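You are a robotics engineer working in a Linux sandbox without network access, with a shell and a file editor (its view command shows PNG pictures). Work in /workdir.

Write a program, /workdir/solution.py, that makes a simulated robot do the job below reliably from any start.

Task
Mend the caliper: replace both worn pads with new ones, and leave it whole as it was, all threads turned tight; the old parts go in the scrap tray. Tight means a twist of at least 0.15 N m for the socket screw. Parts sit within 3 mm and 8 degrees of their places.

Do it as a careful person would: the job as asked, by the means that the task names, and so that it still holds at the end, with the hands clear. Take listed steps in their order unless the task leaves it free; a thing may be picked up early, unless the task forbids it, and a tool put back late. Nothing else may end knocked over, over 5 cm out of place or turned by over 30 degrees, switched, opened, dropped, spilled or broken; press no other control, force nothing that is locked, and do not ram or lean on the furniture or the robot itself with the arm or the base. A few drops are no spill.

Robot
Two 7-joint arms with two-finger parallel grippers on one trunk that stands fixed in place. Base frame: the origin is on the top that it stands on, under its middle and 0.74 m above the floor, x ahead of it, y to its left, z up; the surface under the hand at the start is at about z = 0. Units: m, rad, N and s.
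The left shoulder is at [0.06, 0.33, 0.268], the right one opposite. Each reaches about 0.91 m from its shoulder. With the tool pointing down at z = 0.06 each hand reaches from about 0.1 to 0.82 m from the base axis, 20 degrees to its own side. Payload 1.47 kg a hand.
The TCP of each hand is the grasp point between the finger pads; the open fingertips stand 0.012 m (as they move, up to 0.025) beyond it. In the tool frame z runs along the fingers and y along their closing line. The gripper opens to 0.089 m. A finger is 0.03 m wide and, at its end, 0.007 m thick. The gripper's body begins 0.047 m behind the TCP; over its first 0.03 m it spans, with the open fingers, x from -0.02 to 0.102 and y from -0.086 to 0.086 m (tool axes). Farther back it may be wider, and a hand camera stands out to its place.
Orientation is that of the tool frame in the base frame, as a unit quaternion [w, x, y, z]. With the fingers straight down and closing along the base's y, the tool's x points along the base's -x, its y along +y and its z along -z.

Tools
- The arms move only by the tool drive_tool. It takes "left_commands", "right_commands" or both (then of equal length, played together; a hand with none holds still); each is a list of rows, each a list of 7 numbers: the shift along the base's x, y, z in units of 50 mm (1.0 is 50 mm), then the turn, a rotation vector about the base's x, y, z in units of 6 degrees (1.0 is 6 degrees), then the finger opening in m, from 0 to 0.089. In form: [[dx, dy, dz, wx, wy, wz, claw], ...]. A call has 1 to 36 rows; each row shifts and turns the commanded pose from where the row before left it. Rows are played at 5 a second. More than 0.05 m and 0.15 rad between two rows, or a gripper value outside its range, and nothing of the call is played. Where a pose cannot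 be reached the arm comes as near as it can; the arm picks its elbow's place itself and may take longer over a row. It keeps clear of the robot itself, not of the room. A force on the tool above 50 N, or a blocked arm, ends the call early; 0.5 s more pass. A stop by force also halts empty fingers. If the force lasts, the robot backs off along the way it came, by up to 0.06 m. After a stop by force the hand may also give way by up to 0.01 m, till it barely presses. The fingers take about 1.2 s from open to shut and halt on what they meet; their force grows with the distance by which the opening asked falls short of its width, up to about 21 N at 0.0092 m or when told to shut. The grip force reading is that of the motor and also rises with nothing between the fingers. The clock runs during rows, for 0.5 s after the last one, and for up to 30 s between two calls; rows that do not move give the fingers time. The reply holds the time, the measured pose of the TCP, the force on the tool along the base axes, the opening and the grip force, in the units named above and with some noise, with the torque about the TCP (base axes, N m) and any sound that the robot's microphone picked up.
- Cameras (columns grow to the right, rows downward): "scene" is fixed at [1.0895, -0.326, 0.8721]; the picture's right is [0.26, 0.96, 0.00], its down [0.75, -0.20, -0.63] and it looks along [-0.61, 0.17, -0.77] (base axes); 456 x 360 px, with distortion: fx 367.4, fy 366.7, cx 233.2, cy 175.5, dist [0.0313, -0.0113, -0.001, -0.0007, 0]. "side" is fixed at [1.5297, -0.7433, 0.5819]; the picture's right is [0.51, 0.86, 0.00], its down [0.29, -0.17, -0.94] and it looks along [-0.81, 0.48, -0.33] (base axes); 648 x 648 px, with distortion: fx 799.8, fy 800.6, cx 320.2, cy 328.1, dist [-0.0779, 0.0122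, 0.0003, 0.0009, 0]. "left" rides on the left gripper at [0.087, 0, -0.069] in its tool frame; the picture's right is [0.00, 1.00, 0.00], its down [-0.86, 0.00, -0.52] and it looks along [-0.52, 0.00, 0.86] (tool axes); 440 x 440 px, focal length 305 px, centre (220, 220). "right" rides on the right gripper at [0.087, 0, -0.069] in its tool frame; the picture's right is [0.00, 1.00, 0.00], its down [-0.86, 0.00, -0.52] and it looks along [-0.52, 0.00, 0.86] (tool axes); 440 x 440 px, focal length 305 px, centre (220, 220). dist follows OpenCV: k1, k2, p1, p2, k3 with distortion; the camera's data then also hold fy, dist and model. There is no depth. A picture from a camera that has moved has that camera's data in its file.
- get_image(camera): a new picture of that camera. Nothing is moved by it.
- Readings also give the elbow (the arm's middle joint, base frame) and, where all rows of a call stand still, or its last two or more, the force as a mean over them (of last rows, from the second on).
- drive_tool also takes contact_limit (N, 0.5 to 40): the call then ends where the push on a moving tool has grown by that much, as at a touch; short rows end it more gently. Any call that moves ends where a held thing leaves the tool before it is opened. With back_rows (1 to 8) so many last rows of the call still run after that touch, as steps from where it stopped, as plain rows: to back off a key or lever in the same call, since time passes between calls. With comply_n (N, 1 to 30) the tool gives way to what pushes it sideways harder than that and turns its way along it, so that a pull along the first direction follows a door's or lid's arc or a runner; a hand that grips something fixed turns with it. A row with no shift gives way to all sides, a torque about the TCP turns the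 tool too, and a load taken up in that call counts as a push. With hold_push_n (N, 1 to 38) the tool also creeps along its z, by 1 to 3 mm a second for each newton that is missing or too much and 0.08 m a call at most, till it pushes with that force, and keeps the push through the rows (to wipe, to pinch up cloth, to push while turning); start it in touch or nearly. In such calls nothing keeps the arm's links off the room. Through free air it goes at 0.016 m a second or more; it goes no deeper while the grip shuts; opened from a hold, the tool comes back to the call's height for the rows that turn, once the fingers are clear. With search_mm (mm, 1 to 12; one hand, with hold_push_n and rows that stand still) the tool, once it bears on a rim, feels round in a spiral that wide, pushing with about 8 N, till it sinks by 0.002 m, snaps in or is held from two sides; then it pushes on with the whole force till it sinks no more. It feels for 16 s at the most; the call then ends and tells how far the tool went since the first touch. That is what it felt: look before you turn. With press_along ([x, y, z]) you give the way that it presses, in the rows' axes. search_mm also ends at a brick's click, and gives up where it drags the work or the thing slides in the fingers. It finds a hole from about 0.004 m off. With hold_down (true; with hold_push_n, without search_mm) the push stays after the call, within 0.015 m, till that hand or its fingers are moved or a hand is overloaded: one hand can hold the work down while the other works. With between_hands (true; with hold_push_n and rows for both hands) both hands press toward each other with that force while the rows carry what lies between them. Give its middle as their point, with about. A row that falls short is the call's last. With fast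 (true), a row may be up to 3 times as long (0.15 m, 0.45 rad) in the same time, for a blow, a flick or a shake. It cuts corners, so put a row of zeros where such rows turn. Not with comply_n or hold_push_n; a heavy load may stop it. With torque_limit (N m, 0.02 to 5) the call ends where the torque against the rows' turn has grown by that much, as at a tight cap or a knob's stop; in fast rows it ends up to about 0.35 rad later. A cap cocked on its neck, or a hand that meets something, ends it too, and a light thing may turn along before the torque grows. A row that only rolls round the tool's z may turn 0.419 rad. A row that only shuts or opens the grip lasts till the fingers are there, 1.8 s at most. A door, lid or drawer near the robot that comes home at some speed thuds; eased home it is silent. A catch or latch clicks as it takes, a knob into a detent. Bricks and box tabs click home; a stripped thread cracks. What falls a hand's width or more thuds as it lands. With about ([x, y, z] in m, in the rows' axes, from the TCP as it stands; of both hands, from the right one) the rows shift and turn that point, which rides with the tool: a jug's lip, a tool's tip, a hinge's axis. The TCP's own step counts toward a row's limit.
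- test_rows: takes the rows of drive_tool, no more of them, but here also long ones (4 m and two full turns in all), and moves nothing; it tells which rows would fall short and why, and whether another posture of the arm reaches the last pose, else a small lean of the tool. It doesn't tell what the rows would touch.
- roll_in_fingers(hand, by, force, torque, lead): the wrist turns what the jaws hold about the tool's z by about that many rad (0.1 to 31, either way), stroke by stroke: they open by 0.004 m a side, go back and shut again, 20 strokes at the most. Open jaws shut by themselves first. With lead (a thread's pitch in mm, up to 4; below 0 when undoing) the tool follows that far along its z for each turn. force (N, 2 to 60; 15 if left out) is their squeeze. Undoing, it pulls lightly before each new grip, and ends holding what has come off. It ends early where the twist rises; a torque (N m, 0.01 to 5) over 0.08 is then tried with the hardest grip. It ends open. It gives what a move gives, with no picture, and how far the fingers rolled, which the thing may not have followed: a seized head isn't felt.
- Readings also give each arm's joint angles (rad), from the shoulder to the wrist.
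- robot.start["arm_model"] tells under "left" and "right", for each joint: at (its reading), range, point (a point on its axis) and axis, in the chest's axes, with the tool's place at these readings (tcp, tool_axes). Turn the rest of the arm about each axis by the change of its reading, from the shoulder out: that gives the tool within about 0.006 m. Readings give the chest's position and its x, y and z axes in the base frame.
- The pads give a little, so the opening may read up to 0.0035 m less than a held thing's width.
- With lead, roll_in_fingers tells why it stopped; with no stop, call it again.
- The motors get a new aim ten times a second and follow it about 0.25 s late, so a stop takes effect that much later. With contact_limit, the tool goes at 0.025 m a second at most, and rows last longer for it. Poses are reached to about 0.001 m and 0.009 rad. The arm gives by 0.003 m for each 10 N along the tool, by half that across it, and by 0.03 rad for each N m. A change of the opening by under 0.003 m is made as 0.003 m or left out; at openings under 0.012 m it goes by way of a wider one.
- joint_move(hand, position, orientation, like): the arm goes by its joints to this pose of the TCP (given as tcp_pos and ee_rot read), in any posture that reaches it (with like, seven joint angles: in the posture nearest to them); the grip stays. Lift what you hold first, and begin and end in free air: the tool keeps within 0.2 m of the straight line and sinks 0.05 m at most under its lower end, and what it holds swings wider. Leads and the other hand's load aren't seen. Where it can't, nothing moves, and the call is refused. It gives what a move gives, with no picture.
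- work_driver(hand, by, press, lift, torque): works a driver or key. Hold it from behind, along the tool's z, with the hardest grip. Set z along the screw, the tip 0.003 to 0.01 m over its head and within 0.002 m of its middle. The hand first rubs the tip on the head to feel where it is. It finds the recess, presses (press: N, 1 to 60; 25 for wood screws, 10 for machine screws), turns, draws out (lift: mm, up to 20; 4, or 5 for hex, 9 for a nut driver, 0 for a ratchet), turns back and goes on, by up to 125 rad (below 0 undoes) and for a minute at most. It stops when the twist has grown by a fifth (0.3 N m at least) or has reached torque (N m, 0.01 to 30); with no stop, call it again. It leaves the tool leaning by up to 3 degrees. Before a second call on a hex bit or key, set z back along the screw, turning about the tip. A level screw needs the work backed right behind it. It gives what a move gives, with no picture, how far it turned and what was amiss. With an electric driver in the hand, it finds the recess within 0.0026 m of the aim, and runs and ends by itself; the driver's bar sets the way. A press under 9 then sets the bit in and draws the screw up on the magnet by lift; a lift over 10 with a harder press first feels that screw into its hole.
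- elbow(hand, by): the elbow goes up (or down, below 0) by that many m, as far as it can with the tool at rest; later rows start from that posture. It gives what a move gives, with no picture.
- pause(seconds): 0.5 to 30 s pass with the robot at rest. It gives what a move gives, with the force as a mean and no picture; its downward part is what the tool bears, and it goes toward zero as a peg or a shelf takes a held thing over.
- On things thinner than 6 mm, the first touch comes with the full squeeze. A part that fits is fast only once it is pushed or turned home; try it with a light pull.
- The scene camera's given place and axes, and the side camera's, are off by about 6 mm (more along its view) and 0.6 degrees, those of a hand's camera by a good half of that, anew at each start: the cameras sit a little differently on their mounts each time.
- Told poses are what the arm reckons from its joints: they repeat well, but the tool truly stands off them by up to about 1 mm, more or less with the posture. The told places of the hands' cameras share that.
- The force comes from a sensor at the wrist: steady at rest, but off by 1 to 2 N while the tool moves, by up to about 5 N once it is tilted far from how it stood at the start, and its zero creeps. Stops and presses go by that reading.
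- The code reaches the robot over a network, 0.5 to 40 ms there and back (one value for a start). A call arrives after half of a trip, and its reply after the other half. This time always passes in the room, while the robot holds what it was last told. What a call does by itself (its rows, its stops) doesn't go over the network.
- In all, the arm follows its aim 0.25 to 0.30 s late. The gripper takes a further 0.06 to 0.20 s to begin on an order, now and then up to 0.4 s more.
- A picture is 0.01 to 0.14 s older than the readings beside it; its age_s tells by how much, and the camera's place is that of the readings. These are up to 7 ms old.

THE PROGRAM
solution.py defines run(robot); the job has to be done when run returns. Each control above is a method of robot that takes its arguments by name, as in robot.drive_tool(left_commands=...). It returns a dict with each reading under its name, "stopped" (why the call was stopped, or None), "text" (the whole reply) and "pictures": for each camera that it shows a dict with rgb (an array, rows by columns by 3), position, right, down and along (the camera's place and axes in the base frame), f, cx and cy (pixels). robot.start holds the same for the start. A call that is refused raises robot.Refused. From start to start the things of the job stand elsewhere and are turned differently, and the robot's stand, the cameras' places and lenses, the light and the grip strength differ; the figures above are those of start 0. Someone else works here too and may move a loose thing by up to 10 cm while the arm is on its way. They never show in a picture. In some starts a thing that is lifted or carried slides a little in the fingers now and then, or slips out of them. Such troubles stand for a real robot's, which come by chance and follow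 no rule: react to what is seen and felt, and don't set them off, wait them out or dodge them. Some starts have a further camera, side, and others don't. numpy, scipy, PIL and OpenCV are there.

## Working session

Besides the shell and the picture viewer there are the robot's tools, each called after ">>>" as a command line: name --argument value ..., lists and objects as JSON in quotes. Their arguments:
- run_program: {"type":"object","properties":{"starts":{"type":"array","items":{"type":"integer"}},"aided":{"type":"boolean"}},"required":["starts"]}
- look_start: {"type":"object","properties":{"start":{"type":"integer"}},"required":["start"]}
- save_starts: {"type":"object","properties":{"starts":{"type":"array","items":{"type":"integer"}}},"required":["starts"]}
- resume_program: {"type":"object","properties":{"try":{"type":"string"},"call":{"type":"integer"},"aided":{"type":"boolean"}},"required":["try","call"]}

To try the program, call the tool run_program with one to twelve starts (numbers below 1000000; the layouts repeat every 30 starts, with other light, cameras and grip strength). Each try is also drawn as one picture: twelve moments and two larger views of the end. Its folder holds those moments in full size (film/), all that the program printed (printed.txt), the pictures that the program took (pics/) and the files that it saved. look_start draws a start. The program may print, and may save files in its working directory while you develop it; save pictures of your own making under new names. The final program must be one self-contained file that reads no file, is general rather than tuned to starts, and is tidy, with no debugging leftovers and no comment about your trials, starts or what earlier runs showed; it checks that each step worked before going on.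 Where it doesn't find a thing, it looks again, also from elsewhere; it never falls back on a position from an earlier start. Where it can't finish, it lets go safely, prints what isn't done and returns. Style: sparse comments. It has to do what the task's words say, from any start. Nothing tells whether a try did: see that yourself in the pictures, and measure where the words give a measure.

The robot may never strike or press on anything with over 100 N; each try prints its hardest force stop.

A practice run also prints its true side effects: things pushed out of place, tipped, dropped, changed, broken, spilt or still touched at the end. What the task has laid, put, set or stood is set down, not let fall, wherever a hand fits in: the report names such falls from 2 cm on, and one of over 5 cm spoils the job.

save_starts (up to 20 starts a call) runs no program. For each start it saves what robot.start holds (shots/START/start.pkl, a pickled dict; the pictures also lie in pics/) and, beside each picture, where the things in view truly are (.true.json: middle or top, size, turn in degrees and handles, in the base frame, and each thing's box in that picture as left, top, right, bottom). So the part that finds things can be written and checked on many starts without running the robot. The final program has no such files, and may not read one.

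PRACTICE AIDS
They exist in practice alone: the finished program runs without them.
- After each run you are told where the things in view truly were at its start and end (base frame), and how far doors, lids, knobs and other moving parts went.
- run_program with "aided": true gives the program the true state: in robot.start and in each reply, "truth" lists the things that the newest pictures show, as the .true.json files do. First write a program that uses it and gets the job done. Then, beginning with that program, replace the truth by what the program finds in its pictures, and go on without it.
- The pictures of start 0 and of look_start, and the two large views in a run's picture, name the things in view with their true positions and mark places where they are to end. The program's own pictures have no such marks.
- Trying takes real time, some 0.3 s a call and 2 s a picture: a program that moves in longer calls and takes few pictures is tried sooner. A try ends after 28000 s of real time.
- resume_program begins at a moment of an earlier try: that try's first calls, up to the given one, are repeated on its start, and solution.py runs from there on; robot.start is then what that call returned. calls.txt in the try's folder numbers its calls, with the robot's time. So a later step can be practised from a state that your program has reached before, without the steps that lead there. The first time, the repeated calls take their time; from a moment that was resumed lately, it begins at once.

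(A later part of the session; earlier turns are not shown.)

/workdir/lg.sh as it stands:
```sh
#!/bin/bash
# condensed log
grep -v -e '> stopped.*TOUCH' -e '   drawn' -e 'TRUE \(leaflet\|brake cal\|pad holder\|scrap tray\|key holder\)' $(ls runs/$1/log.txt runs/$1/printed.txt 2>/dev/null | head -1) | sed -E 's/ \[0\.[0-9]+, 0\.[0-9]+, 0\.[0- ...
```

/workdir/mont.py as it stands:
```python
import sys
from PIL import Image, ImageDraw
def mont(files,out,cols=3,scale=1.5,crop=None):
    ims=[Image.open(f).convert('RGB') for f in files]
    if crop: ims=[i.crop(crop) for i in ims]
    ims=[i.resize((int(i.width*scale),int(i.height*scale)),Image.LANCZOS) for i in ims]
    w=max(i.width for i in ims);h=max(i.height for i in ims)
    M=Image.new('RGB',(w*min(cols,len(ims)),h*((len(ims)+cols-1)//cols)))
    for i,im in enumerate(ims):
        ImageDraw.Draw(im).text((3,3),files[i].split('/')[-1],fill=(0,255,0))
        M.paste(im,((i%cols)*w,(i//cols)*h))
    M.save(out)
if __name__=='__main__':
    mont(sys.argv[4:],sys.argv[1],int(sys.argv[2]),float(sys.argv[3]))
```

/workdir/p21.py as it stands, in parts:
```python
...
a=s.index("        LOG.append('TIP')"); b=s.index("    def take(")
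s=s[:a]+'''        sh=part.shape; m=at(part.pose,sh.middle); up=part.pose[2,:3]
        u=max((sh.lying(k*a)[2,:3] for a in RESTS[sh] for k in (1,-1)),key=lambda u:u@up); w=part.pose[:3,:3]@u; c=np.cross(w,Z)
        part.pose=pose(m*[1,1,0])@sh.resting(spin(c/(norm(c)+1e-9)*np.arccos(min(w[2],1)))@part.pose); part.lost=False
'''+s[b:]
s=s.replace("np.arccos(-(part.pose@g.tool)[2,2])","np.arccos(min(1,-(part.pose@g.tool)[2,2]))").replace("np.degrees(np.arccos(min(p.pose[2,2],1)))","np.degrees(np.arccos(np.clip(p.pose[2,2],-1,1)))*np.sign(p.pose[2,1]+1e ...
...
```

>>> run_program --starts '[162,163,165,166,167,168]' --aided true

```text
start 162: the program ran to its end; ended at 797 s after 443 calls; force stops 0; side effects: none; picture: runs/046_start162/film.png
truly, at the start (base frame, m): new brake pad middle [0.772, -0.414, 0.04], turned 118.0 degrees; pad spring middle [0.512, -0.195, 0.099], turned 135.0 degrees; new brake pad middle [0.729, -0.438, 0.04], turned 118.0 degrees; pad spring middle [0.478, -0.229, 0.099], turned 135.0 degrees; retaining bar middle [0.495, -0.212, 0.119], turned 135.0 degrees; socket screw middle [0.536, -0.171, 0.114], turned 135.0 degrees; socket screw middle [0.454, -0.253, 0.114], turned 135.0 degrees; worn pad middle [0.511, -0.196, 0.072], turned 135.0 degrees; worn pad middle [0.479, -0.228, 0.072], turned -45.0 degrees; scrap tray top [0.166, -0.051, 0.004], turned 138.0 degrees; leaflet middle [0.353, -0.497, 0.133], turned 135.0 degrees; hex key middle [0.607, -0.529, 0.054], turned -165.0 degrees; key holder middle [0.598, -0.495, 0.018], turned 105.0 degrees; brake caliper middle [0.495, -0.212, 0.072], turned 135.0 degrees
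truly, at the end (base frame, m): new brake pad middle [0.509, -0.198, 0.072], turned 135.0 degrees; pad spring middle [0.512, -0.195, 0.099], turned 135.0 degrees; new brake pad middle [0.481, -0.225, 0.072], turned -45.0 degrees; pad spring middle [0.478, -0.228, 0.099], turned 135.0 degrees; retaining bar middle [0.495, -0.211, 0.119], turned 135.0 degrees; socket screw middle [0.536, -0.171, 0.114], turned -23.0 degrees; socket screw middle [0.454, -0.253, 0.114], turned -97.0 degrees; worn pad middle [0.189, -0.071, 0.009], turned -133.0 degrees; worn pad middle [0.134, -0.024, 0.009], turned 48.0 degrees; scrap tray top [0.166, -0.051, 0.004], turned 138.0 degrees; hex key middle [0.605, -0.528, 0.054], turned -166.0 degrees; key holder middle [0.598, -0.495, 0.018], turned 104.0 degrees; pad holder middle [0.751, -0.425, 0.013], turned 118.0 degrees; leaflet middle [0.353, -0.497, 0.133], turned 135.0 degrees; brake caliper middle [0.495, -0.212, 0.072], turned 135.0 degrees
ALL DONE

start 163: the program ran to its end; ended at 859 s after 433 calls; force stops 0; side effects: cal key on the floor; picture: runs/046_start163/film.png
truly, at the start (base frame, m): new brake pad middle [0.462, 0.578, 0.04], turned -105.0 degrees; pad spring middle [0.266, 0.441, 0.099], turned -135.0 degrees; new brake pad middle [0.51, 0.566, 0.04], turned -105.0 degrees; pad spring middle [0.3, 0.407, 0.099], turned -135.0 degrees; retaining bar middle [0.283, 0.424, 0.119], turned -135.0 degrees; socket screw middle [0.242, 0.465, 0.114], turned -135.0 degrees; socket screw middle [0.324, 0.383, 0.114], turned -135.0 degrees; worn pad middle [0.267, 0.44, 0.072], turned -135.0 degrees; worn pad middle [0.299, 0.408, 0.072], turned 45.0 degrees; scrap tray top [0.156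, 0.123, 0.004], turned -143.0 degrees; leaflet middle [0.59, 0.193, 0.133], turned -127.0 degrees; scrap tray middle [0.156, 0.123, 0.015], turned -143.0 degrees
truly, at the end (base frame, m): new brake pad middle [0.462, 0.578, 0.04], turned -105.0 degrees; pad spring middle [0.265, 0.44, 0.099], turned -134.0 degrees; new brake pad middle [0.51, 0.566, 0.04], turned -105.0 degrees; pad spring middle [0.299, 0.406, 0.099], turned -135.0 degrees; retaining bar middle [0.283, 0.424, 0.119], turned -135.0 degrees; socket screw middle [0.241, 0.465, 0.122], turned 50.0 degrees; socket screw middle [0.324, 0.383, 0.122], turned 41.0 degrees; worn pad middle [0.267, 0.44, 0.072], turned -135.0 degrees; worn pad middle [0.298, 0.408, 0.072], turned 45.0 degrees; scrap tray top [0.156, 0.123, 0.004], turned -143.0 degrees; pad holder middle [0.484, 0.573, 0.013], turned -105.0 degrees; brake caliper middle [0.283, 0.424, 0.072], turned -135.0 degrees; key holder middle [0.627, 0.536, 0.018], turned -133.0 degrees
[131 280s] TROUBLE the key has slipped out of the fingers
[190 390s] TROUBLE the key is lost
^^
  File "solution.py", line 1510, in recover
    self.restore(part)
    ~~~~~~~~~~~~^^^^^^
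  File "solution.py", line 1497, in restore
    self.hunt(part)
    ~~~~~~~~~^^^^^^
  File "solution.py", line 1479, in hunt
    raise Trouble(f'the {part.name} is lost')
<run_path>.Trouble: the key is lost

start 165: the program ran to its end; ended at 914 s after 510 calls; force stops 0; side effects: none; picture: runs/046_start165/film.png
truly, at the start (base frame, m): new brake pad middle [0.466, -0.072, 0.04], turned 39.0 degrees; pad spring middle [0.583, 0.125, 0.099], turned 45.0 degrees; new brake pad middle [0.436, -0.034, 0.04], turned 39.0 degrees; pad spring middle [0.549, 0.159, 0.099], turned 45.0 degrees; retaining bar middle [0.566, 0.142, 0.119], turned 45.0 degrees; socket screw middle [0.607, 0.101, 0.114], turned 45.0 degrees; socket screw middle [0.525, 0.183, 0.114], turned 45.0 degrees; worn pad middle [0.581, 0.126, 0.072], turned 45.0 degrees; worn pad middle [0.55, 0.157, 0.072], turned -135.0 degrees; scrap tray top [0.782, 0.37, 0.004], turned 22.0 degrees; pad holder middle [0.452, -0.054, 0.013], turned 39.0 degrees; hex key middle [0.257, 0.056, 0.054], turned 156.0 degrees; brake caliper middle [0.566, 0.142, 0.072], turned 45.0 degrees; leaflet middle [0.411, 0.437, 0.133], turned 27.0 degrees; key holder middle [0.271, 0.088, 0.018], turned 66.0 degrees
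truly, at the end (base frame, m): new brake pad middle [0.58, 0.128, 0.072], turned 45.0 degrees; pad spring middle [0.583, 0.125, 0.099], turned 45.0 degrees; new brake pad middle [0.552, 0.155, 0.072], turned -135.0 degrees; pad spring middle [0.549, 0.158, 0.099], turned -135.0 degrees; retaining bar middle [0.566, 0.141, 0.119], turned 45.0 degrees; socket screw middle [0.607, 0.1, 0.114], turned 86.0 degrees; socket screw middle [0.525, 0.182, 0.114], turned 48.0 degrees; worn pad middle [0.797, 0.333, 0.009], turned 22.0 degrees; worn pad middle [0.772, 0.395, 0.009], turned -157.0 degrees; scrap tray top [0.782, 0.37, 0.004], turned 22.0 degrees; hex key middle [0.26, 0.056, 0.054], turned 157.0 degrees; key holder middle [0.272, 0.087, 0.018], turned 67.0 degrees; pad holder middle [0.451, -0.053, 0.013], turned 39.0 degrees; brake caliper middle [0.566, 0.141, 0.072], turned 45.0 degrees; leaflet middle [0.41, 0.438, 0.133], turned 27.0 degrees
[157 309s] TROUBLE the bar has slipped out of the fingers
ALL DONE

start 166: the program ran to its end; ended at 858 s after 460 calls; force stops 0; side effects: none; picture: runs/046_start166/film.png
truly, at the start (base frame, m): new brake pad middle [0.275, -0.014, 0.04], turned 42.0 degrees; pad spring middle [0.512, 0.195, 0.099], turned 45.0 degrees; new brake pad middle [0.242, 0.022, 0.04], turned 42.0 degrees; pad spring middle [0.478, 0.229, 0.099], turned 45.0 degrees; retaining bar middle [0.495, 0.212, 0.119], turned 45.0 degrees; socket screw middle [0.536, 0.171, 0.114], turned 45.0 degrees; socket screw middle [0.454, 0.253, 0.114], turned 45.0 degrees; worn pad middle [0.511, 0.196, 0.072], turned 45.0 degrees; worn pad middle [0.479, 0.228, 0.072], turned -135.0 degrees; scrap tray top [0.635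, 0.504, 0.004], turned 79.0 degrees; leaflet middle [0.305, 0.529, 0.133], turned 40.0 degrees; brake caliper middle [0.495, 0.212, 0.072], turned 45.0 degrees; pad holder middle [0.26, 0.003, 0.013], turned 42.0 degrees; hex key middle [0.186, 0.172, 0.054], turned 170.0 degrees
truly, at the end (base frame, m): new brake pad middle [0.509, 0.199, 0.072], turned 45.0 degrees; pad spring middle [0.513, 0.195, 0.099], turned 45.0 degrees; new brake pad middle [0.482, 0.226, 0.072], turned -135.0 degrees; pad spring middle [0.479, 0.229, 0.099], turned 44.0 degrees; retaining bar middle [0.495, 0.212, 0.119], turned 45.0 degrees; socket screw middle [0.536, 0.171, 0.114], turned 57.0 degrees; socket screw middle [0.454, 0.253, 0.114], turned -16.0 degrees; worn pad middle [0.643, 0.541, 0.009], turned 169.0 degrees; worn pad middle [0.629, 0.475, 0.009], turned -12.0 degrees; scrap tray top [0.635, 0.504, 0.004], turned 79.0 degrees; hex key middle [0.184, 0.17, 0.054], turned 171.0 degrees; key holder middle [0.192, 0.205, 0.018], turned 81.0 degrees; pad holder middle [0.259, 0.004, 0.013], turned 42.0 degrees; brake caliper middle [0.495, 0.212, 0.072], turned 45.0 degrees; leaflet middle [0.305, 0.529, 0.133], turned 40.0 degrees
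ALL DONE

start 167: the program ran to its end; ended at 1024 s after 545 calls; force stops 0; side effects: cal key on the floor; picture: runs/046_start167/film.png
truly, at the start (base frame, m): new brake pad middle [0.261, -0.02, 0.04], turned 32.0 degrees; pad spring middle [0.512, 0.195, 0.099], turned 45.0 degrees; new brake pad middle [0.235, 0.022, 0.04], turned 32.0 degrees; pad spring middle [0.478, 0.229, 0.099], turned 45.0 degrees; retaining bar middle [0.495, 0.212, 0.119], turned 45.0 degrees; socket screw middle [0.536, 0.171, 0.114], turned 45.0 degrees; socket screw middle [0.454, 0.253, 0.114], turned 45.0 degrees; worn pad middle [0.511, 0.196, 0.072], turned 45.0 degrees; worn pad middle [0.479, 0.228, 0.072], turned -135.0 degrees; scrap tray top [0.605, 0.467, 0.004], turned 46.0 degrees; leaflet middle [0.312, 0.539, 0.133], turned 60.0 degrees; brake caliper middle [0.495, 0.212, 0.072], turned 45.0 degrees; pad holder middle [0.249, 0.0, 0.013], turned 32.0 degrees; scrap tray middle [0.605, 0.467, 0.015], turned 46.0 degrees; hex key middle [0.146, 0.091, 0.054], turned 136.0 degrees; key holder middle [0.17, 0.116, 0.018], turned 46.0 degrees
truly, at the end (base frame, m): new brake pad middle [0.261, -0.02, 0.04], turned 32.0 degrees; pad spring middle [0.512, 0.196, 0.099], turned 45.0 degrees; new brake pad middle [0.235, 0.022, 0.04], turned 32.0 degrees; pad spring middle [0.478, 0.229, 0.099], turned 45.0 degrees; retaining bar middle [0.495, 0.213, 0.119], turned 45.0 degrees; socket screw middle [0.536, 0.172, 0.122], turned 67.0 degrees; socket screw middle [0.454, 0.254, 0.122], turned 27.0 degrees; worn pad middle [0.511, 0.197, 0.072], turned 45.0 degrees; worn pad middle [0.479, 0.229, 0.072], turned -135.0 degrees; scrap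 tray top [0.605, 0.467, 0.004], turned 46.0 degrees; brake caliper middle [0.495, 0.213, 0.072], turned 45.0 degrees; scrap tray middle [0.605, 0.467, 0.015], turned 46.0 degrees; leaflet middle [0.31, 0.54, 0.133], turned 60.0 degrees
[163 318s] TROUBLE the key has slipped out of the fingers
[321 597s] TROUBLE the key is lost
^^
  File "solution.py", line 1510, in recover
    self.restore(part)
    ~~~~~~~~~~~~^^^^^^
  File "solution.py", line 1497, in restore
    self.hunt(part)
    ~~~~~~~~~^^^^^^
  File "solution.py", line 1479, in hunt
    raise Trouble(f'the {part.name} is lost')
<run_path>.Trouble: the key is lost

start 168: the program ran to its end; ended at 819 s after 446 calls; force stops 0; side effects: none; picture: runs/046_start168/film.png
truly, at the start (base frame, m): new brake pad middle [0.778, -0.368, 0.04], turned 122.0 degrees; pad spring middle [0.512, -0.195, 0.099], turned 135.0 degrees; new brake pad middle [0.737, -0.394, 0.04], turned 122.0 degrees; pad spring middle [0.478, -0.229, 0.099], turned 135.0 degrees; retaining bar middle [0.495, -0.212, 0.119], turned 135.0 degrees; socket screw middle [0.536, -0.171, 0.114], turned 135.0 degrees; socket screw middle [0.454, -0.253, 0.114], turned 135.0 degrees; worn pad middle [0.511, -0.196, 0.072], turned 135.0 degrees; worn pad middle [0.479, -0.228, 0.072], turned -45.0 degrees; scrap tray top [0.227, -0.066, 0.004], turned 164.0 degrees; leaflet middle [0.299, -0.537, 0.133], turned 121.0 degrees; brake caliper middle [0.495, -0.212, 0.072], turned 135.0 degrees; scrap tray middle [0.227, -0.066, 0.015], turned 164.0 degrees; hex key middle [0.712, -0.56, 0.054], turned -113.0 degrees
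truly, at the end (base frame, m): new brake pad middle [0.508, -0.198, 0.072], turned 135.0 degrees; pad spring middle [0.512, -0.195, 0.099], turned 135.0 degrees; new brake pad middle [0.481, -0.225, 0.072], turned -45.0 degrees; pad spring middle [0.478, -0.229, 0.099], turned 135.0 degrees; retaining bar middle [0.496, -0.212, 0.119], turned 135.0 degrees; socket screw middle [0.536, -0.171, 0.114], turned -92.0 degrees; socket screw middle [0.454, -0.253, 0.114], turned -161.0 degrees; worn pad middle [0.264, -0.077, 0.009], turned 73.0 degrees; worn pad middle [0.185, -0.053, 0.009], turned 73.0 degrees; scrap tray top [0.227, -0.066, 0.004], turned 164.0 degrees; hex key middle [0.71, -0.558, 0.054], turned -114.0 degrees; key holder middle [0.679, -0.546, 0.018], turned 156.0 degrees; pad holder middle [0.758, -0.38, 0.013], turned 122.0 degrees; leaflet middle [0.299, -0.537, 0.133], turned 121.0 degrees; brake caliper middle [0.495, -0.212, 0.072], turned 135.0 degrees
ALL DONE
```

```bash
cd /workdir; for r in 163 167; do echo == $r; ./lg.sh 046_start$r 150 | grep -v -e poised -e settle -e 'TRUE' -e stroke | grep -B22 -A5 -m1 TROUBLE; done; sed -n '127,133p' runs/046_start163/calls.txt; sed -n '159,165p' runs/046_start167/calls.txt
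```

```text
== 163
[35 48s] locate caliper 0.9051 [-0.3 -0.5 -0.6 1.1 -1.1 -0.8]
[37 53s] felt 0.0042 [-0.84 -0.48 3.97]
[39 57s] felt 0.0004 [-0.5 0. 1.61]
[40 58s] BINDS True [-0.2 -0.1 -0.6] [ 0.01 -0.03 0. ] -0.0024
[73 140s] gauge key 0.7767 [ 1.8 0.2 -0.6 0.8 -16.6 0.8] 0.0179
[73 140s] SLID
[73 140s] locate caliper 0.9012 [ 0.4 0.4 -0.1 0.3 0.1 0.2]
[75 145s] felt -0.0007 [-0.84 -0.35 2.95]
[77 149s] felt 0.0078 [-0.3 -0.37 2.88]
[78 150s] STATE 1
[78 150s] ===== 1 undo screw 2
[81 158s] gauge key 0.6863 [-0.1 -0.1 -0.8 -2.9 0.1 -3.3] 0.0179
[81 158s] locate caliper 0.8351 [-1.1 -0.4 -0.4 0.6 0.8 1. ]
[83 163s] felt 0.0 [-0.83 -0.53 3.01]
[85 167s] felt 0.0004 [-0.37 -0.44 1.56]
[108 221s] gauge wide 0 0.5588 0.699 [ 1.1 2.1 -4. 23.8 -14.1 -4.8]
[108 221s] gauge key 0.699 [ 2.4 -0.2 -4. -3.9 -27.4 -4.7] 0.0179
[108 221s] SLID
[108 221s] locate caliper 0.8042 [-0.1 0.2 -0.2 0.7 0.8 -1.3]
[110 226s] felt -0.0008 [-0.6 -0.88 2.78]
[112 230s] felt 0.0051 [-0.7 -0.76 2.73]
[131 280s] <drive_tool> heard: thud | stopped in row 12 (left hand): the held thing left the tool; the commanded pose is now the measured one
[131 280s] TROUBLE the key has slipped out of the fingers
[132 282s] <drive_tool> heard: thud, thud, thud, thud
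[138 293s] spot key [(0.0, 0.0), (0.39, 0.29), (0.37, 0.28), (0.05, 0.0)]
[146 308s] spot key [(0.0, 0.0), (0.34, 0.26), (0.36, 0.39), (0.4, 0.3), (0.36, 0.43), (0.05, 0.0)]
[152 320s] spot key [(0.0, 0.0), (0.36, 0.27), (0.46, 0.34), (0.05, 0.0)]
[158 331s] spot key [(0.0, 0.0), (0.25, 0.2), (0.37, 0.4), (0.21, 0.13), (0.39, 0.42), (0.05, 0.0)]
== 167
[106 199s] felt 0.0003 [-0.5 -0.28 1.34]
[107 200s] BINDS True [ 0.1 -0.1 -0.5] [0.02 0. 0. ] -0.0017
[117 223s] gauge key 0.7117 [ 0.3 0. -2.6 0.4 -8. 0.8] 0.0179
[117 223s] SLID
[117 223s] locate caliper 0.867 [ 0. -0. -0.1 -0.1 -0.4 -0.6]
[119 228s] gauge key 0.8532 [ 0.2 0.2 -1. -0.5 -3.1 2.1] 0.0179
[119 228s] locate holder 0.8624 [-0.2 -0.2 0.2 -0.6 0. -0.3]
[122 234s] lowered key 0.0006 Tc [0.2 0. 0.3] [ 0.1 -0.8 0.6 2. 1.1 -0.9]
[123 234s] locate holder 0.8172 [ 0.5 -0.7 -0.1 0.5 1.5 9.8]
[125 237s] take key 0.018 [ 0. 0. -1.] [0.1459 0.0899 0.0062]
[127 238s] locate holder 0.6459 [-1.3 -1.1 -0.3 5.3 -2.9 -0.4]
[127 238s] inspect key 0.8957 [ 1.4 -0.2 0.4 13.2 -0.6 4.3]
[129 239s] locate holder 0.7129 [ 0.5 0.6 0.3 7. -4.2 -3.6]
[129 239s] inspect key 0.901 [ 0.6 -0.6 -0.4 -6.1 -6.9 2.1]
[132 244s] gripped 0.0176 [-0.2 1.1 -0.6 -0.5 -3.7 -3.5] [-0.1 -0.11 0.4 ]
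[137 252s] gauge key 0.7857 [ 1.9 0.2 -0.3 5.8 -15.7 4. ] 0.0176
[137 252s] SLID
[137 252s] locate caliper 0.8771 [-0.1 -0.1 -0. -0. -0.5 0.3]
[139 257s] felt -0.0003 [-0.14 -0.24 2.87]
[141 261s] felt 0.0026 [-0.47 -0.12 2.15]
[142 262s] BINDS True [-0.4 -0.3 -0.5] [ 0.03 -0.06 -0.01] -0.0016
[163 318s] <drive_tool> stopped in row 10 (left hand): the held thing left the tool; the comma
[163 318s] TROUBLE the key has slipped out of the fingers
[167 324s] <joint_move> heard: thud
[170 329s] spot key [(0.0, 0.0), (0.39, 0.17), (0.46, 0.24), (0.27, 0.24), (0.05, 0.0), (0.05, 0.0)]
[176 339s] spot key [(0.0, 0.0), (0.18, 0.11), (0.55, 0.42), (0.38, 0.27), (0.41, 0.42), (0.52, 0.49), (0.15, 0.08), (0.15, 0.08)]
[182 350s] spot key [(0.0, 0.0), (0.38, 0.28), (0.12, 0.08), (0.22, 0.15), (0.22, 0.15)]
[188 361s] spot key [(0.0, 0.0), (1.55, 0.8), (1.07, 0.61), (1.12, 0.42), (0.52, 0.42), (1.48, 0.92), (1.47, 0.91), (0.05, 0.0), (0.05, 0.0)]
127 267.9 s drive_tool
128 272.1 s drive_tool
129 273.3 s drive_tool
130 276.8 s drive_tool
131 279.8 s drive_tool
132 282.0 s drive_tool
133 283.3 s joint_move
159 306.7 s drive_tool
160 310.8 s drive_tool
161 311.9 s drive_tool
162 315.3 s drive_tool
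163 317.9 s drive_tool
164 320.0 s drive_tool
165 321.2 s drive_tool
```

View /workdir/runs/046_start163/film.png

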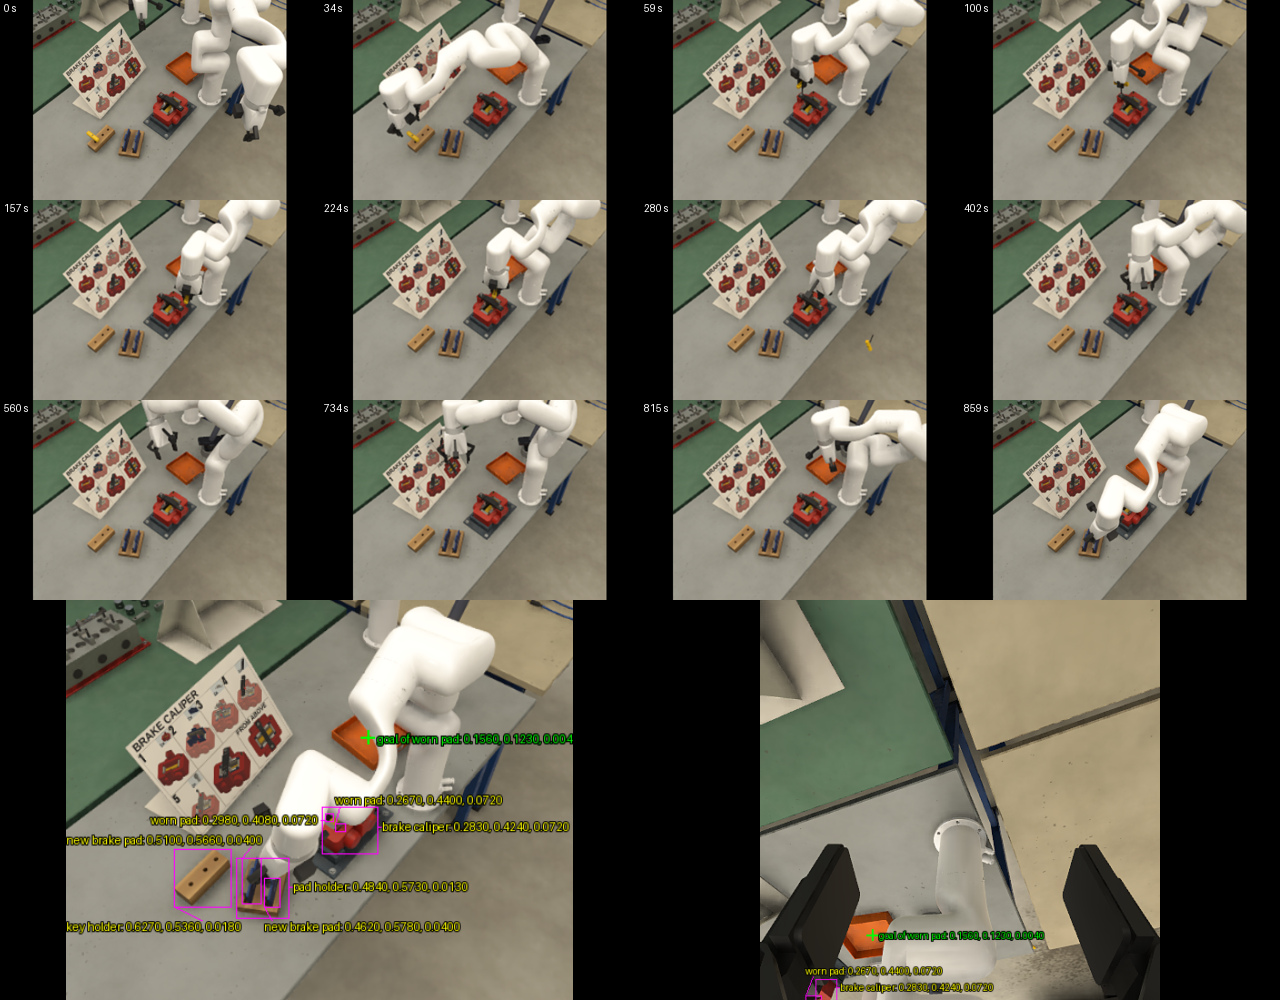

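```bash
cd /workdir && ./lg.sh 046_start167 200 | grep -v -e poised -e settle -e stroke | grep -A400 -m1 TROUBLE | grep -v -e 'TRUE \(new\|pad\|worn\|sock\|retain\)' | cut -c1-190 | head -75
```

```text
[163 318s] TROUBLE the key has slipped out of the fingers
[166 321s] TRUE hex key [0.401, 0.334, 0.056] 40.0
[167 324s] <joint_move> heard: thud
[168 324s] TRUE hex key [0.484, 0.501, 0.009] 131.0
[170 329s] spot key [(0.0, 0.0), (0.39, 0.17), (0.46, 0.24), (0.27, 0.24), (0.05, 0.0), (0.05, 0.0)]
[176 339s] spot key [(0.0, 0.0), (0.18, 0.11), (0.55, 0.42), (0.38, 0.27), (0.41, 0.42), (0.52, 0.49), (0.15, 0.08), (0.15, 0.08)]
[182 350s] spot key [(0.0, 0.0), (0.38, 0.28), (0.12, 0.08), (0.22, 0.15), (0.22, 0.15)]
[188 361s] spot key [(0.0, 0.0), (1.55, 0.8), (1.07, 0.61), (1.12, 0.42), (0.52, 0.42), (1.48, 0.92), (1.47, 0.91), (0.05, 0.0), (0.05, 0.0)]
[194 371s] spot key [(0.0, 0.0), (1.54, 0.77), (0.72, 0.41), (1.06, 0.34), (0.34, 0.17), (1.42, 0.83), (1.42, 0.84), (0.05, 0.0), (0.05, 0.0)]
[194 371s] hunt key 1.5374 0.7738 None [0.4835 0.5002 0.0083] [[0.65, -0.76, -0.0], [0.05, 0.05, 1.0], [-0.76, -0.65, 0.07]]
[194 371s] take key 0.07 [ 0. -1. -0.07] [0.3594 0.2469 0.0033]
[197 382s] locate key 0.5941 [ 0.3 0.4 0. 0.8 -1.3 1.7]
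[199 383s] locate key 0.5 [-0. -0. 0.1 1.5 -0.7 1. ]
[199 383s] searched key 0.3988 [ 0.1 -0.2 -0.1 1.8 -0.4 -24.7]
[202 387s] searched key 0.8049 [ 0.1 -0.7 0.1 0.1 -0. -0.7]
[206 395s] gripped 0.07 [-0.2 -0.3 0.4 -1.2 -1. -0.8] [-0.02 -0.41 0.63]
[209 398s] TRUE hex key [0.484, 0.5, 0.099] 131.0
[209 398s] gauge wide 0 0.5096 0.6369 [ 0.8 0.4 4.7 46.5 -58.8 -0.4]
[209 398s] gauge key 0.6369 [-0.9 0.2 4.7 3.1 74.9 -0.2] 0.07
[209 398s] SLID
[212 405s] TRUE hex key [0.376, 0.292, 0.038] -19.0
[212 405s] gauge key 0.6433 [ 0.3 0. 0.3 -1. 1.1 0.3] 0.07
[218 415s] lowered key 0.0006 Tc [-0.2 -1. 0.9] [ 0.6 0.3 0.6 2.3 -0.5 1.4]
[223 420s] TRUE hex key [0.376, 0.293, 0.009] -19.0
[227 427s] spot key [(0.0, 0.0), (1.61, 0.87), (1.1, 0.43), (0.1, 0.05), (0.1, 0.05)]
[234 440s] spot key [(0.0, 0.0), (1.52, 0.74), (0.79, 0.77), (1.03, 0.33), (0.05, 0.0), (0.05, 0.0)]
[234 440s] hunt key 1.5177 0.7433 None [0.376 0.2934 0.0081] [[-0.94, 0.33, 0.0], [-0.02, -0.07, 1.0], [0.33, 0.94, 0.07]]
[234 440s] take key 0.07 [ 0. -0.83 -0.56] [0.1456 0.0893 0.0052]
[237 450s] locate key 0.8037 [ 0.2 -0.4 0.3 -0.2 0.1 -0.7]
[239 451s] locate key 0.707 [-0. 0.1 0.3 0.7 -0.2 -1.3]
[241 456s] gripped 0.07 [-0.2 -0.4 -0.1 0.6 0.2 1.7] [-0.04 -0.99 0.78]
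[244 459s] TRUE hex key [0.376, 0.293, 0.099] -19.0
[244 459s] gauge wide 0 0.562 0.6861 [ 0.1 0.4 0.1 -52.4 27.4 -1.1]
[244 459s] gauge key 0.6861 [ 0.4 0.1 0.1 8.7 58.5 -1.1] 0.07
[244 459s] SLID
[246 463s] TRUE hex key [0.146, 0.09, 0.093] 136.0
[246 463s] gauge wide 0 0.4891 0.7606 [ 0.1 0.3 -7.4 8.5 -2.9 3.2]
[246 463s] gauge key 0.7606 [-0.3 -0.2 -7.4 -3.9 8.1 3.2] 0.07
[246 463s] SLID
[246 463s] locate holder 0.7955 [-0.7 -1.2 0.3 -1.4 1. 9. ]
[252 473s] lowered key 0.0012 Tc [ 0.7 -1.4 1.3] [-0.3 0.1 1.2 -2.6 -3.3 -1.3]
[253 473s] locate holder 0.7625 [-0.6 -0.3 -0.1 -6.8 7.7 -7.8]
[255 475s] take key 0.018 [ 0. 0. -1.] [0.1449 0.088 0.0067]
[258 479s] TRUE hex key [0.144, 0.088, 0.054] 136.0
[258 479s] locate holder 0.689 [-2.8 -2.4 -0.3 -2.1 -5.2 -3.1]
[258 479s] inspect key 0.8609 [ 0.9 0.9 -0.2 8.1 -12. -3.9]
[260 480s] locate holder 0.6502 [ 0.4 -0. -0.3 0.3 -3.4 0.5]
[260 480s] inspect key 0.844 [ 1.7 0.6 -0.2 6. -18.6 -2.4]
[263 485s] gripped 0.0176 [-0.2 0.7 -0.7 -0.2 -3. 0.2] [-0.11 -0.47 0.71]
[266 491s] <joint_move> heard: thud | stopped (left hand): the held thing left the tool; the commanded pose is now the measured one
[266 491s] TROUBLE the key has slipped out of the fingers
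[267 494s] <drive_tool> heard: thud, thud
[273 501s] spot key [(0.0, 0.0), (0.31, 0.24), (0.16, 0.11), (0.31, 0.37), (0.25, 0.17), (0.23, 0.16)]
[279 512s] spot key [(0.0, 0.0), (0.36, 0.25), (0.14, 0.1), (0.28, 0.33), (0.13, 0.06), (0.13, 0.06)]
[285 525s] spot key [(0.0, 0.0), (0.21, 0.14), (0.3, 0.35), (0.13, 0.09), (0.36, 0.41), (0.14, 0.24), (0.05, 0.0), (0.05, 0.0)]
[291 535s] spot key [(0.0, 0.0), (0.39, 0.29), (0.35, 0.25), (0.05, 0.0), (0.22, 0.17)]
[297 547s] spot key [(0.0, 0.0), (0.44, 0.33), (0.3, 0.21), (0.32, 0.36), (0.42, 0.41), (0.05, 0.0), (0.05, 0.0)]
[303 558s] spot key [(0.0, 0.0), (0.3, 0.22), (0.39, 0.41), (0.19, 0.09), (0.11, 0.05)]
[309 572s] spot key [(0.0, 0.0), (0.29, 0.22), (0.38, 0.41), (0.37, 0.28), (0.16, 0.09), (0.16, 0.08)]
[315 585s] spot key [(0.0, 0.0), (0.35, 0.15), (0.27, 0.2), (0.05, 0.0), (0.05, 0.0)]
[321 597s] spot key [(0.0, 0.0), (0.32, 0.22), (0.35, 0.24), (0.05, 0.0), (0.05, 0.0)]
[321 597s] TROUBLE the key is lost
[328 610s] spot key [(0.0, 0.0), (0.34, 0.26), (0.17, 0.13), (0.13, 0.08), (0.34, 0.23)]
[334 620s] spot key [(0.0, 0.0), (0.4, 0.28), (0.16, 0.12), (0.51, 0.46), (0.13, 0.06), (0.11, 0.04)]
[340 630s] spot key [(0.0, 0.0), (0.49, 0.37), (0.32, 0.37), (0.47, 0.33), (0.36, 0.39), (0.05, 0.0), (0.13, 0.08)]
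[346 642s] spot key [(0.0, 0.0), (0.18, 0.13), (0.16, 0.1), (0.05, 0.0), (0.05, 0.0)]
[352 655s] spot key [(0.0, 0.0), (0.37, 0.26), (0.28, 0.19), (0.36, 0.41), (0.05, 0.0), (0.05, 0.0)]
[358 665s] spot key [(0.0, 0.0), (0.3, 0.22), (0.33, 0.35), (0.23, 0.13), (0.09, 0.02)]
[364 676s] spot key [(0.0, 0.0), (0.41, 0.3), (0.42, 0.32), (0.47, 0.46), (0.12, 0.06), (0.21, 0.11)]
[370 689s] spot key [(0.0, 0.0), (0.36, 0.16), (0.24, 0.17), (0.05, 0.0), (0.05, 0.0)]
[376 701s] spot key [(0.0, 0.0), (0.21, 0.13), (0.31, 0.19), (0.05, 0.0), (0.05, 0.0)]
[376 701s] TROUBLE the key is lost
[383 715s] spot key [(0.0, 0.0), (0.29, 0.2), (0.11, 0.08), (0.12, 0.07), (0.39, 0.29)]
[389 726s] spot key [(0.0, 0.0), (0.34, 0.26), (0.16, 0.12), (0.13, 0.06), (0.12, 0.05)]
[395 737s] spot key [(0.0, 0.0), (0.48, 0.36), (0.23, 0.31), (0.45, 0.32), (0.27, 0.32), (0.15, 0.1), (0.13, 0.08)]
```

View /workdir/runs/046_start167/film.png

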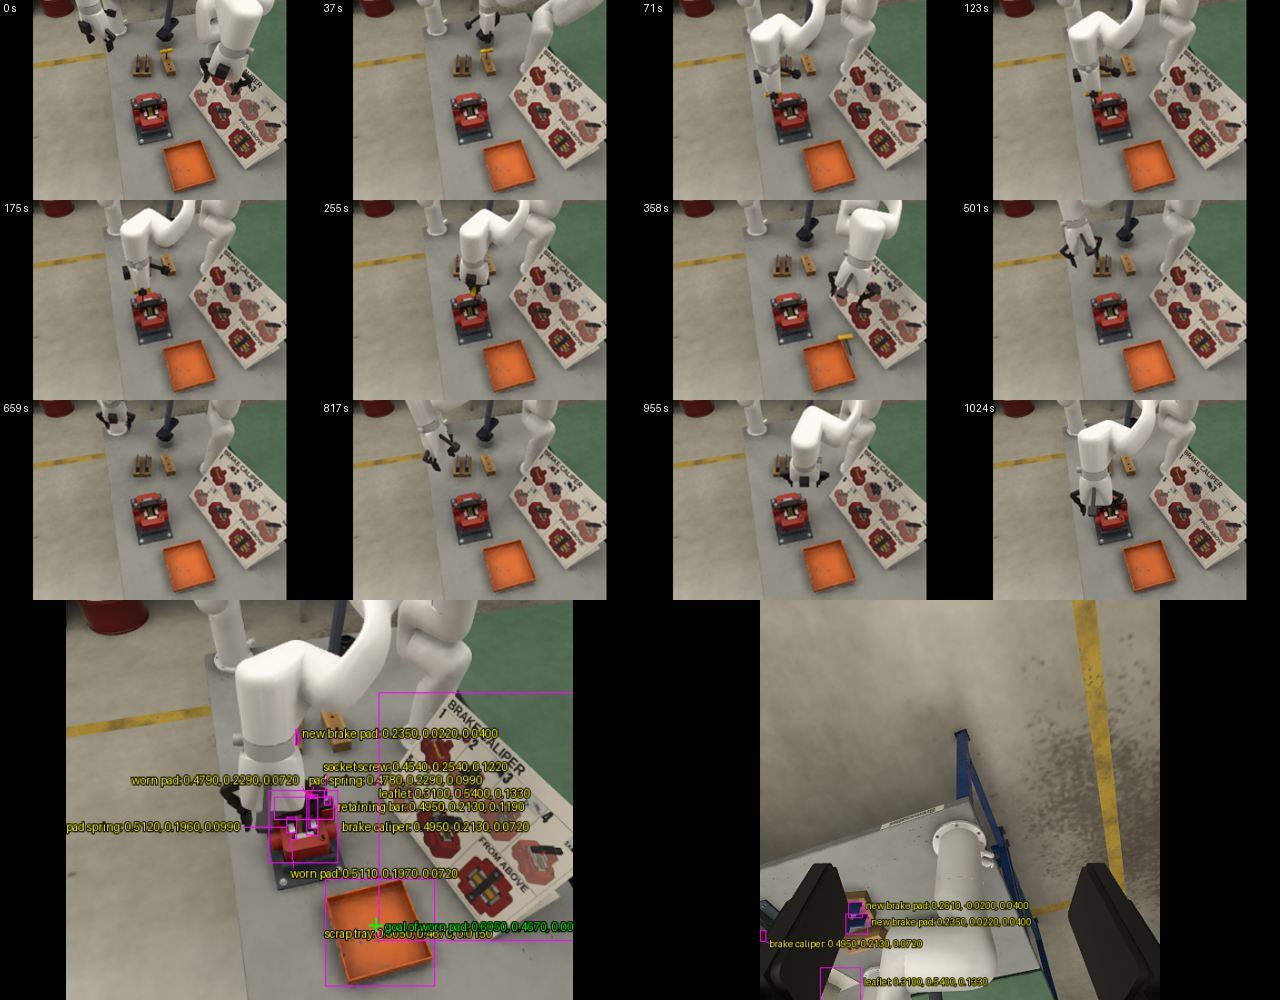

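```bash
cd /workdir && cat > solution.py <<'E'
def run(robot):
    print(robot.start['left_opening'], robot.start['left_tcp_pos'])
    def look():
        r = robot.get_image(camera='left')
        print(r['t'] if 't' in r else '', [(t['centre'], t.get('size')) for t in r['truth'] if t['name'] == 'hex key'])
    look()
    r = robot.drive_tool(left_commands=[[0, 0, 0, 0, 0, 0, 0.04]] * 2); print(r['left_opening'], r['text'].count('thud'))
    look()
    r = robot.drive_tool(left_commands=[[0, 0, 0.2, 0, 0, 0, 0.04]] * 6); print(r['left_opening'], r['text'].count('thud'))
    look()
E
```

```text
(no output)
```

>>> resume_program --try "046_start167" --call 163 --aided true

```text
start 167: the program ran to its end; ended at 321 s after 5 calls; force stops 0; side effects: none; picture: runs/047_start167/film.png
truly, at the start (base frame, m): new brake pad middle [0.261, -0.02, 0.04], turned 32.0 degrees; pad spring middle [0.512, 0.195, 0.099], turned 45.0 degrees; new brake pad middle [0.235, 0.022, 0.04], turned 32.0 degrees; pad spring middle [0.478, 0.229, 0.099], turned 45.0 degrees; retaining bar middle [0.495, 0.212, 0.119], turned 45.0 degrees; socket screw middle [0.536, 0.171, 0.114], turned 45.0 degrees; socket screw middle [0.454, 0.253, 0.114], turned 45.0 degrees; worn pad middle [0.511, 0.196, 0.072], turned 45.0 degrees; worn pad middle [0.479, 0.228, 0.072], turned -135.0 degrees; scrap tray top [0.605, 0.467, 0.004], turned 46.0 degrees; leaflet middle [0.312, 0.539, 0.133], turned 60.0 degrees; brake caliper middle [0.495, 0.212, 0.072], turned 45.0 degrees; pad holder middle [0.249, 0.0, 0.013], turned 32.0 degrees; scrap tray middle [0.605, 0.467, 0.015], turned 46.0 degrees; hex key middle [0.146, 0.091, 0.054], turned 136.0 degrees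; key holder middle [0.17, 0.116, 0.018], turned 46.0 degrees
truly, at the end (base frame, m): new brake pad middle [0.261, -0.02, 0.04], turned 32.0 degrees; pad spring middle [0.512, 0.196, 0.099], turned 45.0 degrees; new brake pad middle [0.235, 0.022, 0.04], turned 32.0 degrees; pad spring middle [0.478, 0.229, 0.099], turned 45.0 degrees; retaining bar middle [0.495, 0.213, 0.119], turned 45.0 degrees; socket screw middle [0.536, 0.172, 0.122], turned 67.0 degrees; socket screw middle [0.454, 0.254, 0.122], turned 26.0 degrees; worn pad middle [0.511, 0.197, 0.072], turned 45.0 degrees; worn pad middle [0.479, 0.229, 0.072], turned -135.0 degrees; scrap tray top [0.605, 0.467, 0.004], turned 46.0 degrees; hex key middle [0.445, 0.268, 0.177], turned 28.0 degrees; brake caliper middle [0.495, 0.213, 0.072], turned 45.0 degrees; leaflet middle [0.312, 0.539, 0.133], turned 60.0 degrees; scrap tray middle [0.605, 0.467, 0.015], turned 46.0 degrees; key holder middle [0.171, 0.115, 0.018], turned 47.0 degrees; pad holder middle [0.249, 0.0, 0.013], turned 32.0 degrees
0.0 [0.4565, 0.2476, 0.2198]
 [([0.449, 0.264, 0.178], [0.07, 0.018, 0.095])]
0.04 0
 [([0.446, 0.267, 0.178], [0.07, 0.018, 0.095])]
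0.04 0
 [([0.445, 0.268, 0.177], [0.07, 0.018, 0.095])]
```

```bash
cd /workdir && ls runs/047_start167/pics | grep png | tail -4; python3 -c "
from mont import mont;import glob
mont(sorted(glob.glob('runs/047_start167/pics/*left.png'))[-3:],'v/a.png',3,1.2)"; sed -n '163p' runs/046_start167/calls.txt; grep '^\[163 ' runs/046_start167/log.txt | cut -c1-300
```

```text
199_left.png
202_left.png
204_left.png
163 317.9 s drive_tool
[163 318s]   <drive_tool> stopped in row 10 (left hand): the held thing left the tool; the comma
[163 318s] TROUBLE the key has slipped out of the fingers
```

View /workdir/v/a.png

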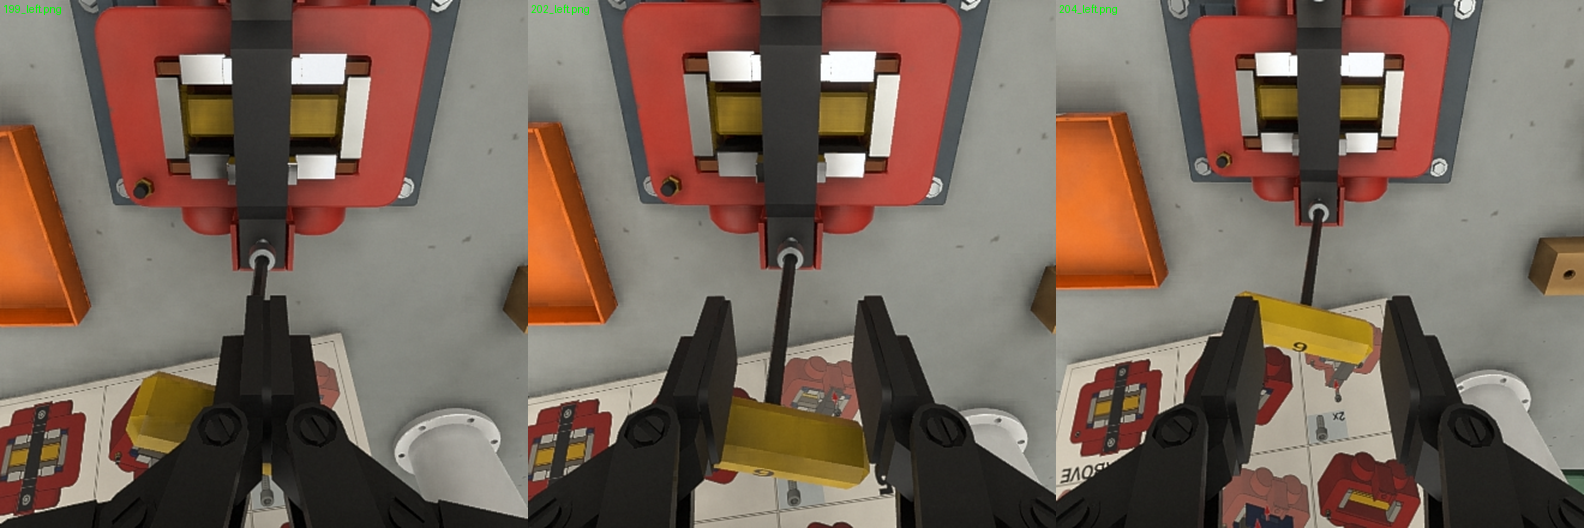

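```bash
cd /workdir && grep -E '^\[(12[6-9]|13[0-2]) ' runs/046_start163/log.txt | cut -c1-220; grep -E '^\[(11[3-9]) ' runs/042_start161/log.txt | cut -c1-220 | grep -v TRUE; grep -E 'hunt|TRUE hex' runs/042_start161/log.txt | cut -c1-200 | head -20
```

```text
[126 264s]   drawn [-0.3846 -0.1668  9.4197] [-0.2 -0.4 -0.7]
[127 268s]   poised [-0.3133 -0.0734 -0.297 ] [-0.2 -0.2 -0.3] [ 0.04 -0.02  0.  ]
[128 272s] stroke [0.7034 0.3573 8.418 ] [ 0.  -1.1  3.6] [-0.02 -0.06  0.  ] [0.541 2.166] None
[129 273s]   drawn [ 0.1034 -0.1427 10.718 ] [-0.1 -0.4 -1. ]
[130 277s]   poised [0.4515 0.3403 0.4173] [ 1.4 -0.9  0.4] [ 0.08 -0.16  0.  ]
[131 280s]   <drive_tool> heard: thud | stopped in row 12 (left hand): the held thing left the tool; the commanded pose is now the measured one
[131 280s] TROUBLE the key has slipped out of the fingers
[132 282s]   <drive_tool> heard: thud, thud, thud, thud
[113 211s]   poised [ 0.0248 -0.2069  0.9977] [ 0.1  0.4 -0.3] [-0.07  0.02 -0.01]
[114 215s] stroke [0.5297 0.5694 7.1178] [-0.3  0.7  3.3] [0.06 0.01 0.  ] [ 0.604 -2.447] None
[115 216s]   drawn [-0.3391  0.2686  9.9187] [ 0.1  0.1 -0.6]
[116 219s]   poised [ 0.2748 -0.5814 -0.9031] [ 0.3  0.1 -0.3] [-0.03  0.05 -0.01]
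[117 222s]   <drive_tool> stopped in row 12 (right hand): the held thing left the tool; the comm
[117 222s] TROUBLE the key has slipped out of the fingers
[118 225s]   <drive_tool> heard: thud
[62 103s]      TRUE hex key [0.584, -0.122, 0.198] 53.0 [0.07, 0.018, 0.095]
[77 136s]      TRUE hex key [0.584, -0.122, 0.196] 53.0 [0.07, 0.018, 0.095]
[95 172s]      TRUE hex key [0.584, -0.123, 0.193] 53.0 [0.07, 0.018, 0.095]
[120 226s]      TRUE hex key [0.468, 0.014, 0.009] -49.0 [0.07, 0.018, 0.095]
[130 245s] hunt key 1.5033 0.7408 None [0.4677 0.0131 0.0069] [[0.65, -0.76, -0.0], [0.05, 0.04, 1.0], [-0.76, -0.65, 0.07]]
[140 260s]      TRUE hex key [0.468, 0.013, 0.099] -49.0 [0.07, 0.018, 0.095]
[143 265s]      TRUE hex key [0.702, -0.411, 0.102] 164.0 [0.07, 0.018, 0.095]
[147 272s]      TRUE hex key [0.701, -0.41, 0.054] 164.0 [0.07, 0.018, 0.095]
[163 293s]      TRUE hex key [0.584, -0.122, 0.197] 53.0 [0.07, 0.018, 0.095]
[175 312s]      TRUE hex key [0.545, -0.07, 0.094] 141.0 [0.07, 0.018, 0.095]
[185 329s] hunt key 1.3417 0.7475 None [ 0.5448 -0.0706  0.0939] [[0.78, -0.62, 0.06], [-0.06, 0.03, 1.0], [-0.62, -0.79, -0.01]]
```

```bash
cd /workdir && grep -E '^\[(15[0-9]|16[0-3]) ' runs/046_start167/log.txt | cut -c1-150; cat > solution.py <<'E'
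def run(robot):
    def show(r): print(r['t'], r['left_tcp_pos'], r['left_opening'], r['left_wrist_force'], r['left_moment'], r['left_finger_force'], (r['stopped'] or '')[:90], [l for l in r['text'].split('\n') if 'heard' in l])
    o = dict(hold_push_n=5, press_along=[0, 0, -1])
    show(robot.drive_tool(left_commands=[[0] * 7] * 3 + [[0, 0, 0, 0, 0, 3.846, 0]] * 4, **o))
    for k in range(9): show(robot.drive_tool(left_commands=[[0, 0, 0, 0, 0, 3.846, 0]], **o))
E
```

```text
[150 280s]   poised [-0.1154 -0.5375 -0.8991] [ 0.  -0.6 -0.1] [ 0.09 -0.01 -0.01]
[151 285s] stroke [0.6424 0.1783 4.6324] [-0.1  0.9  4.1] [ 0.13 -0.15 -0.02] [0.349 2.581] None
[152 286s]   drawn [-0.3432 -0.1431  7.8339] [-0.3 -0.3 -0.5]
[153 289s]   poised [-0.1408 -0.4067 -0.1983] [ 0.5 -0.5 -0.5] [ 0.07  0.07 -0.01]
[154 294s] stroke [0.0873 0.1641 5.4327] [-1.8  0.3  4.4] [ 0.17  0.15 -0.02] [0.339 2.578] None
[155 295s]   drawn [0.1812 0.2095 8.5325] [ 0.  -0.1  0.1]
[156 298s]   poised [ 0.3975 -0.2574 -0.3997] [-0.2 -0.4  0. ] [ 0.05 -0.04 -0.01]
[157 302s] stroke [0.1826 0.1137 6.7325] [-0.7 -0.8  3.7] [ 0.13  0.06 -0.03] [0.323 2.583] None
[158 303s]   drawn [-0.3221 -0.2945 10.0325] [-0.1 -0.4 -0.1]
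[159 307s]   poised [ 0.0592 -0.5067 -0.3983] [ 0.2  0.  -0.5] [ 0.    0.03 -0.02]
[160 311s] stroke [ 0.5151 -0.1279  7.4322] [0.  0.8 3.8] [ 0.12 -0.06 -0.01] [0.316 2.588] None
[161 312s]   drawn [-0.2707 -0.8141 10.6364] [-0.3 -0.3 -0.4]
[162 315s]   poised [-0.13   -0.0246 -0.2661] [-0.2  0.3 -0.1] [ 0.14  0.03 -0.01]
[163 318s]   <drive_tool> stopped in row 10 (left hand): the held thing left the tool; the comma
[163 318s] TROUBLE the key has slipped out of the fingers
```

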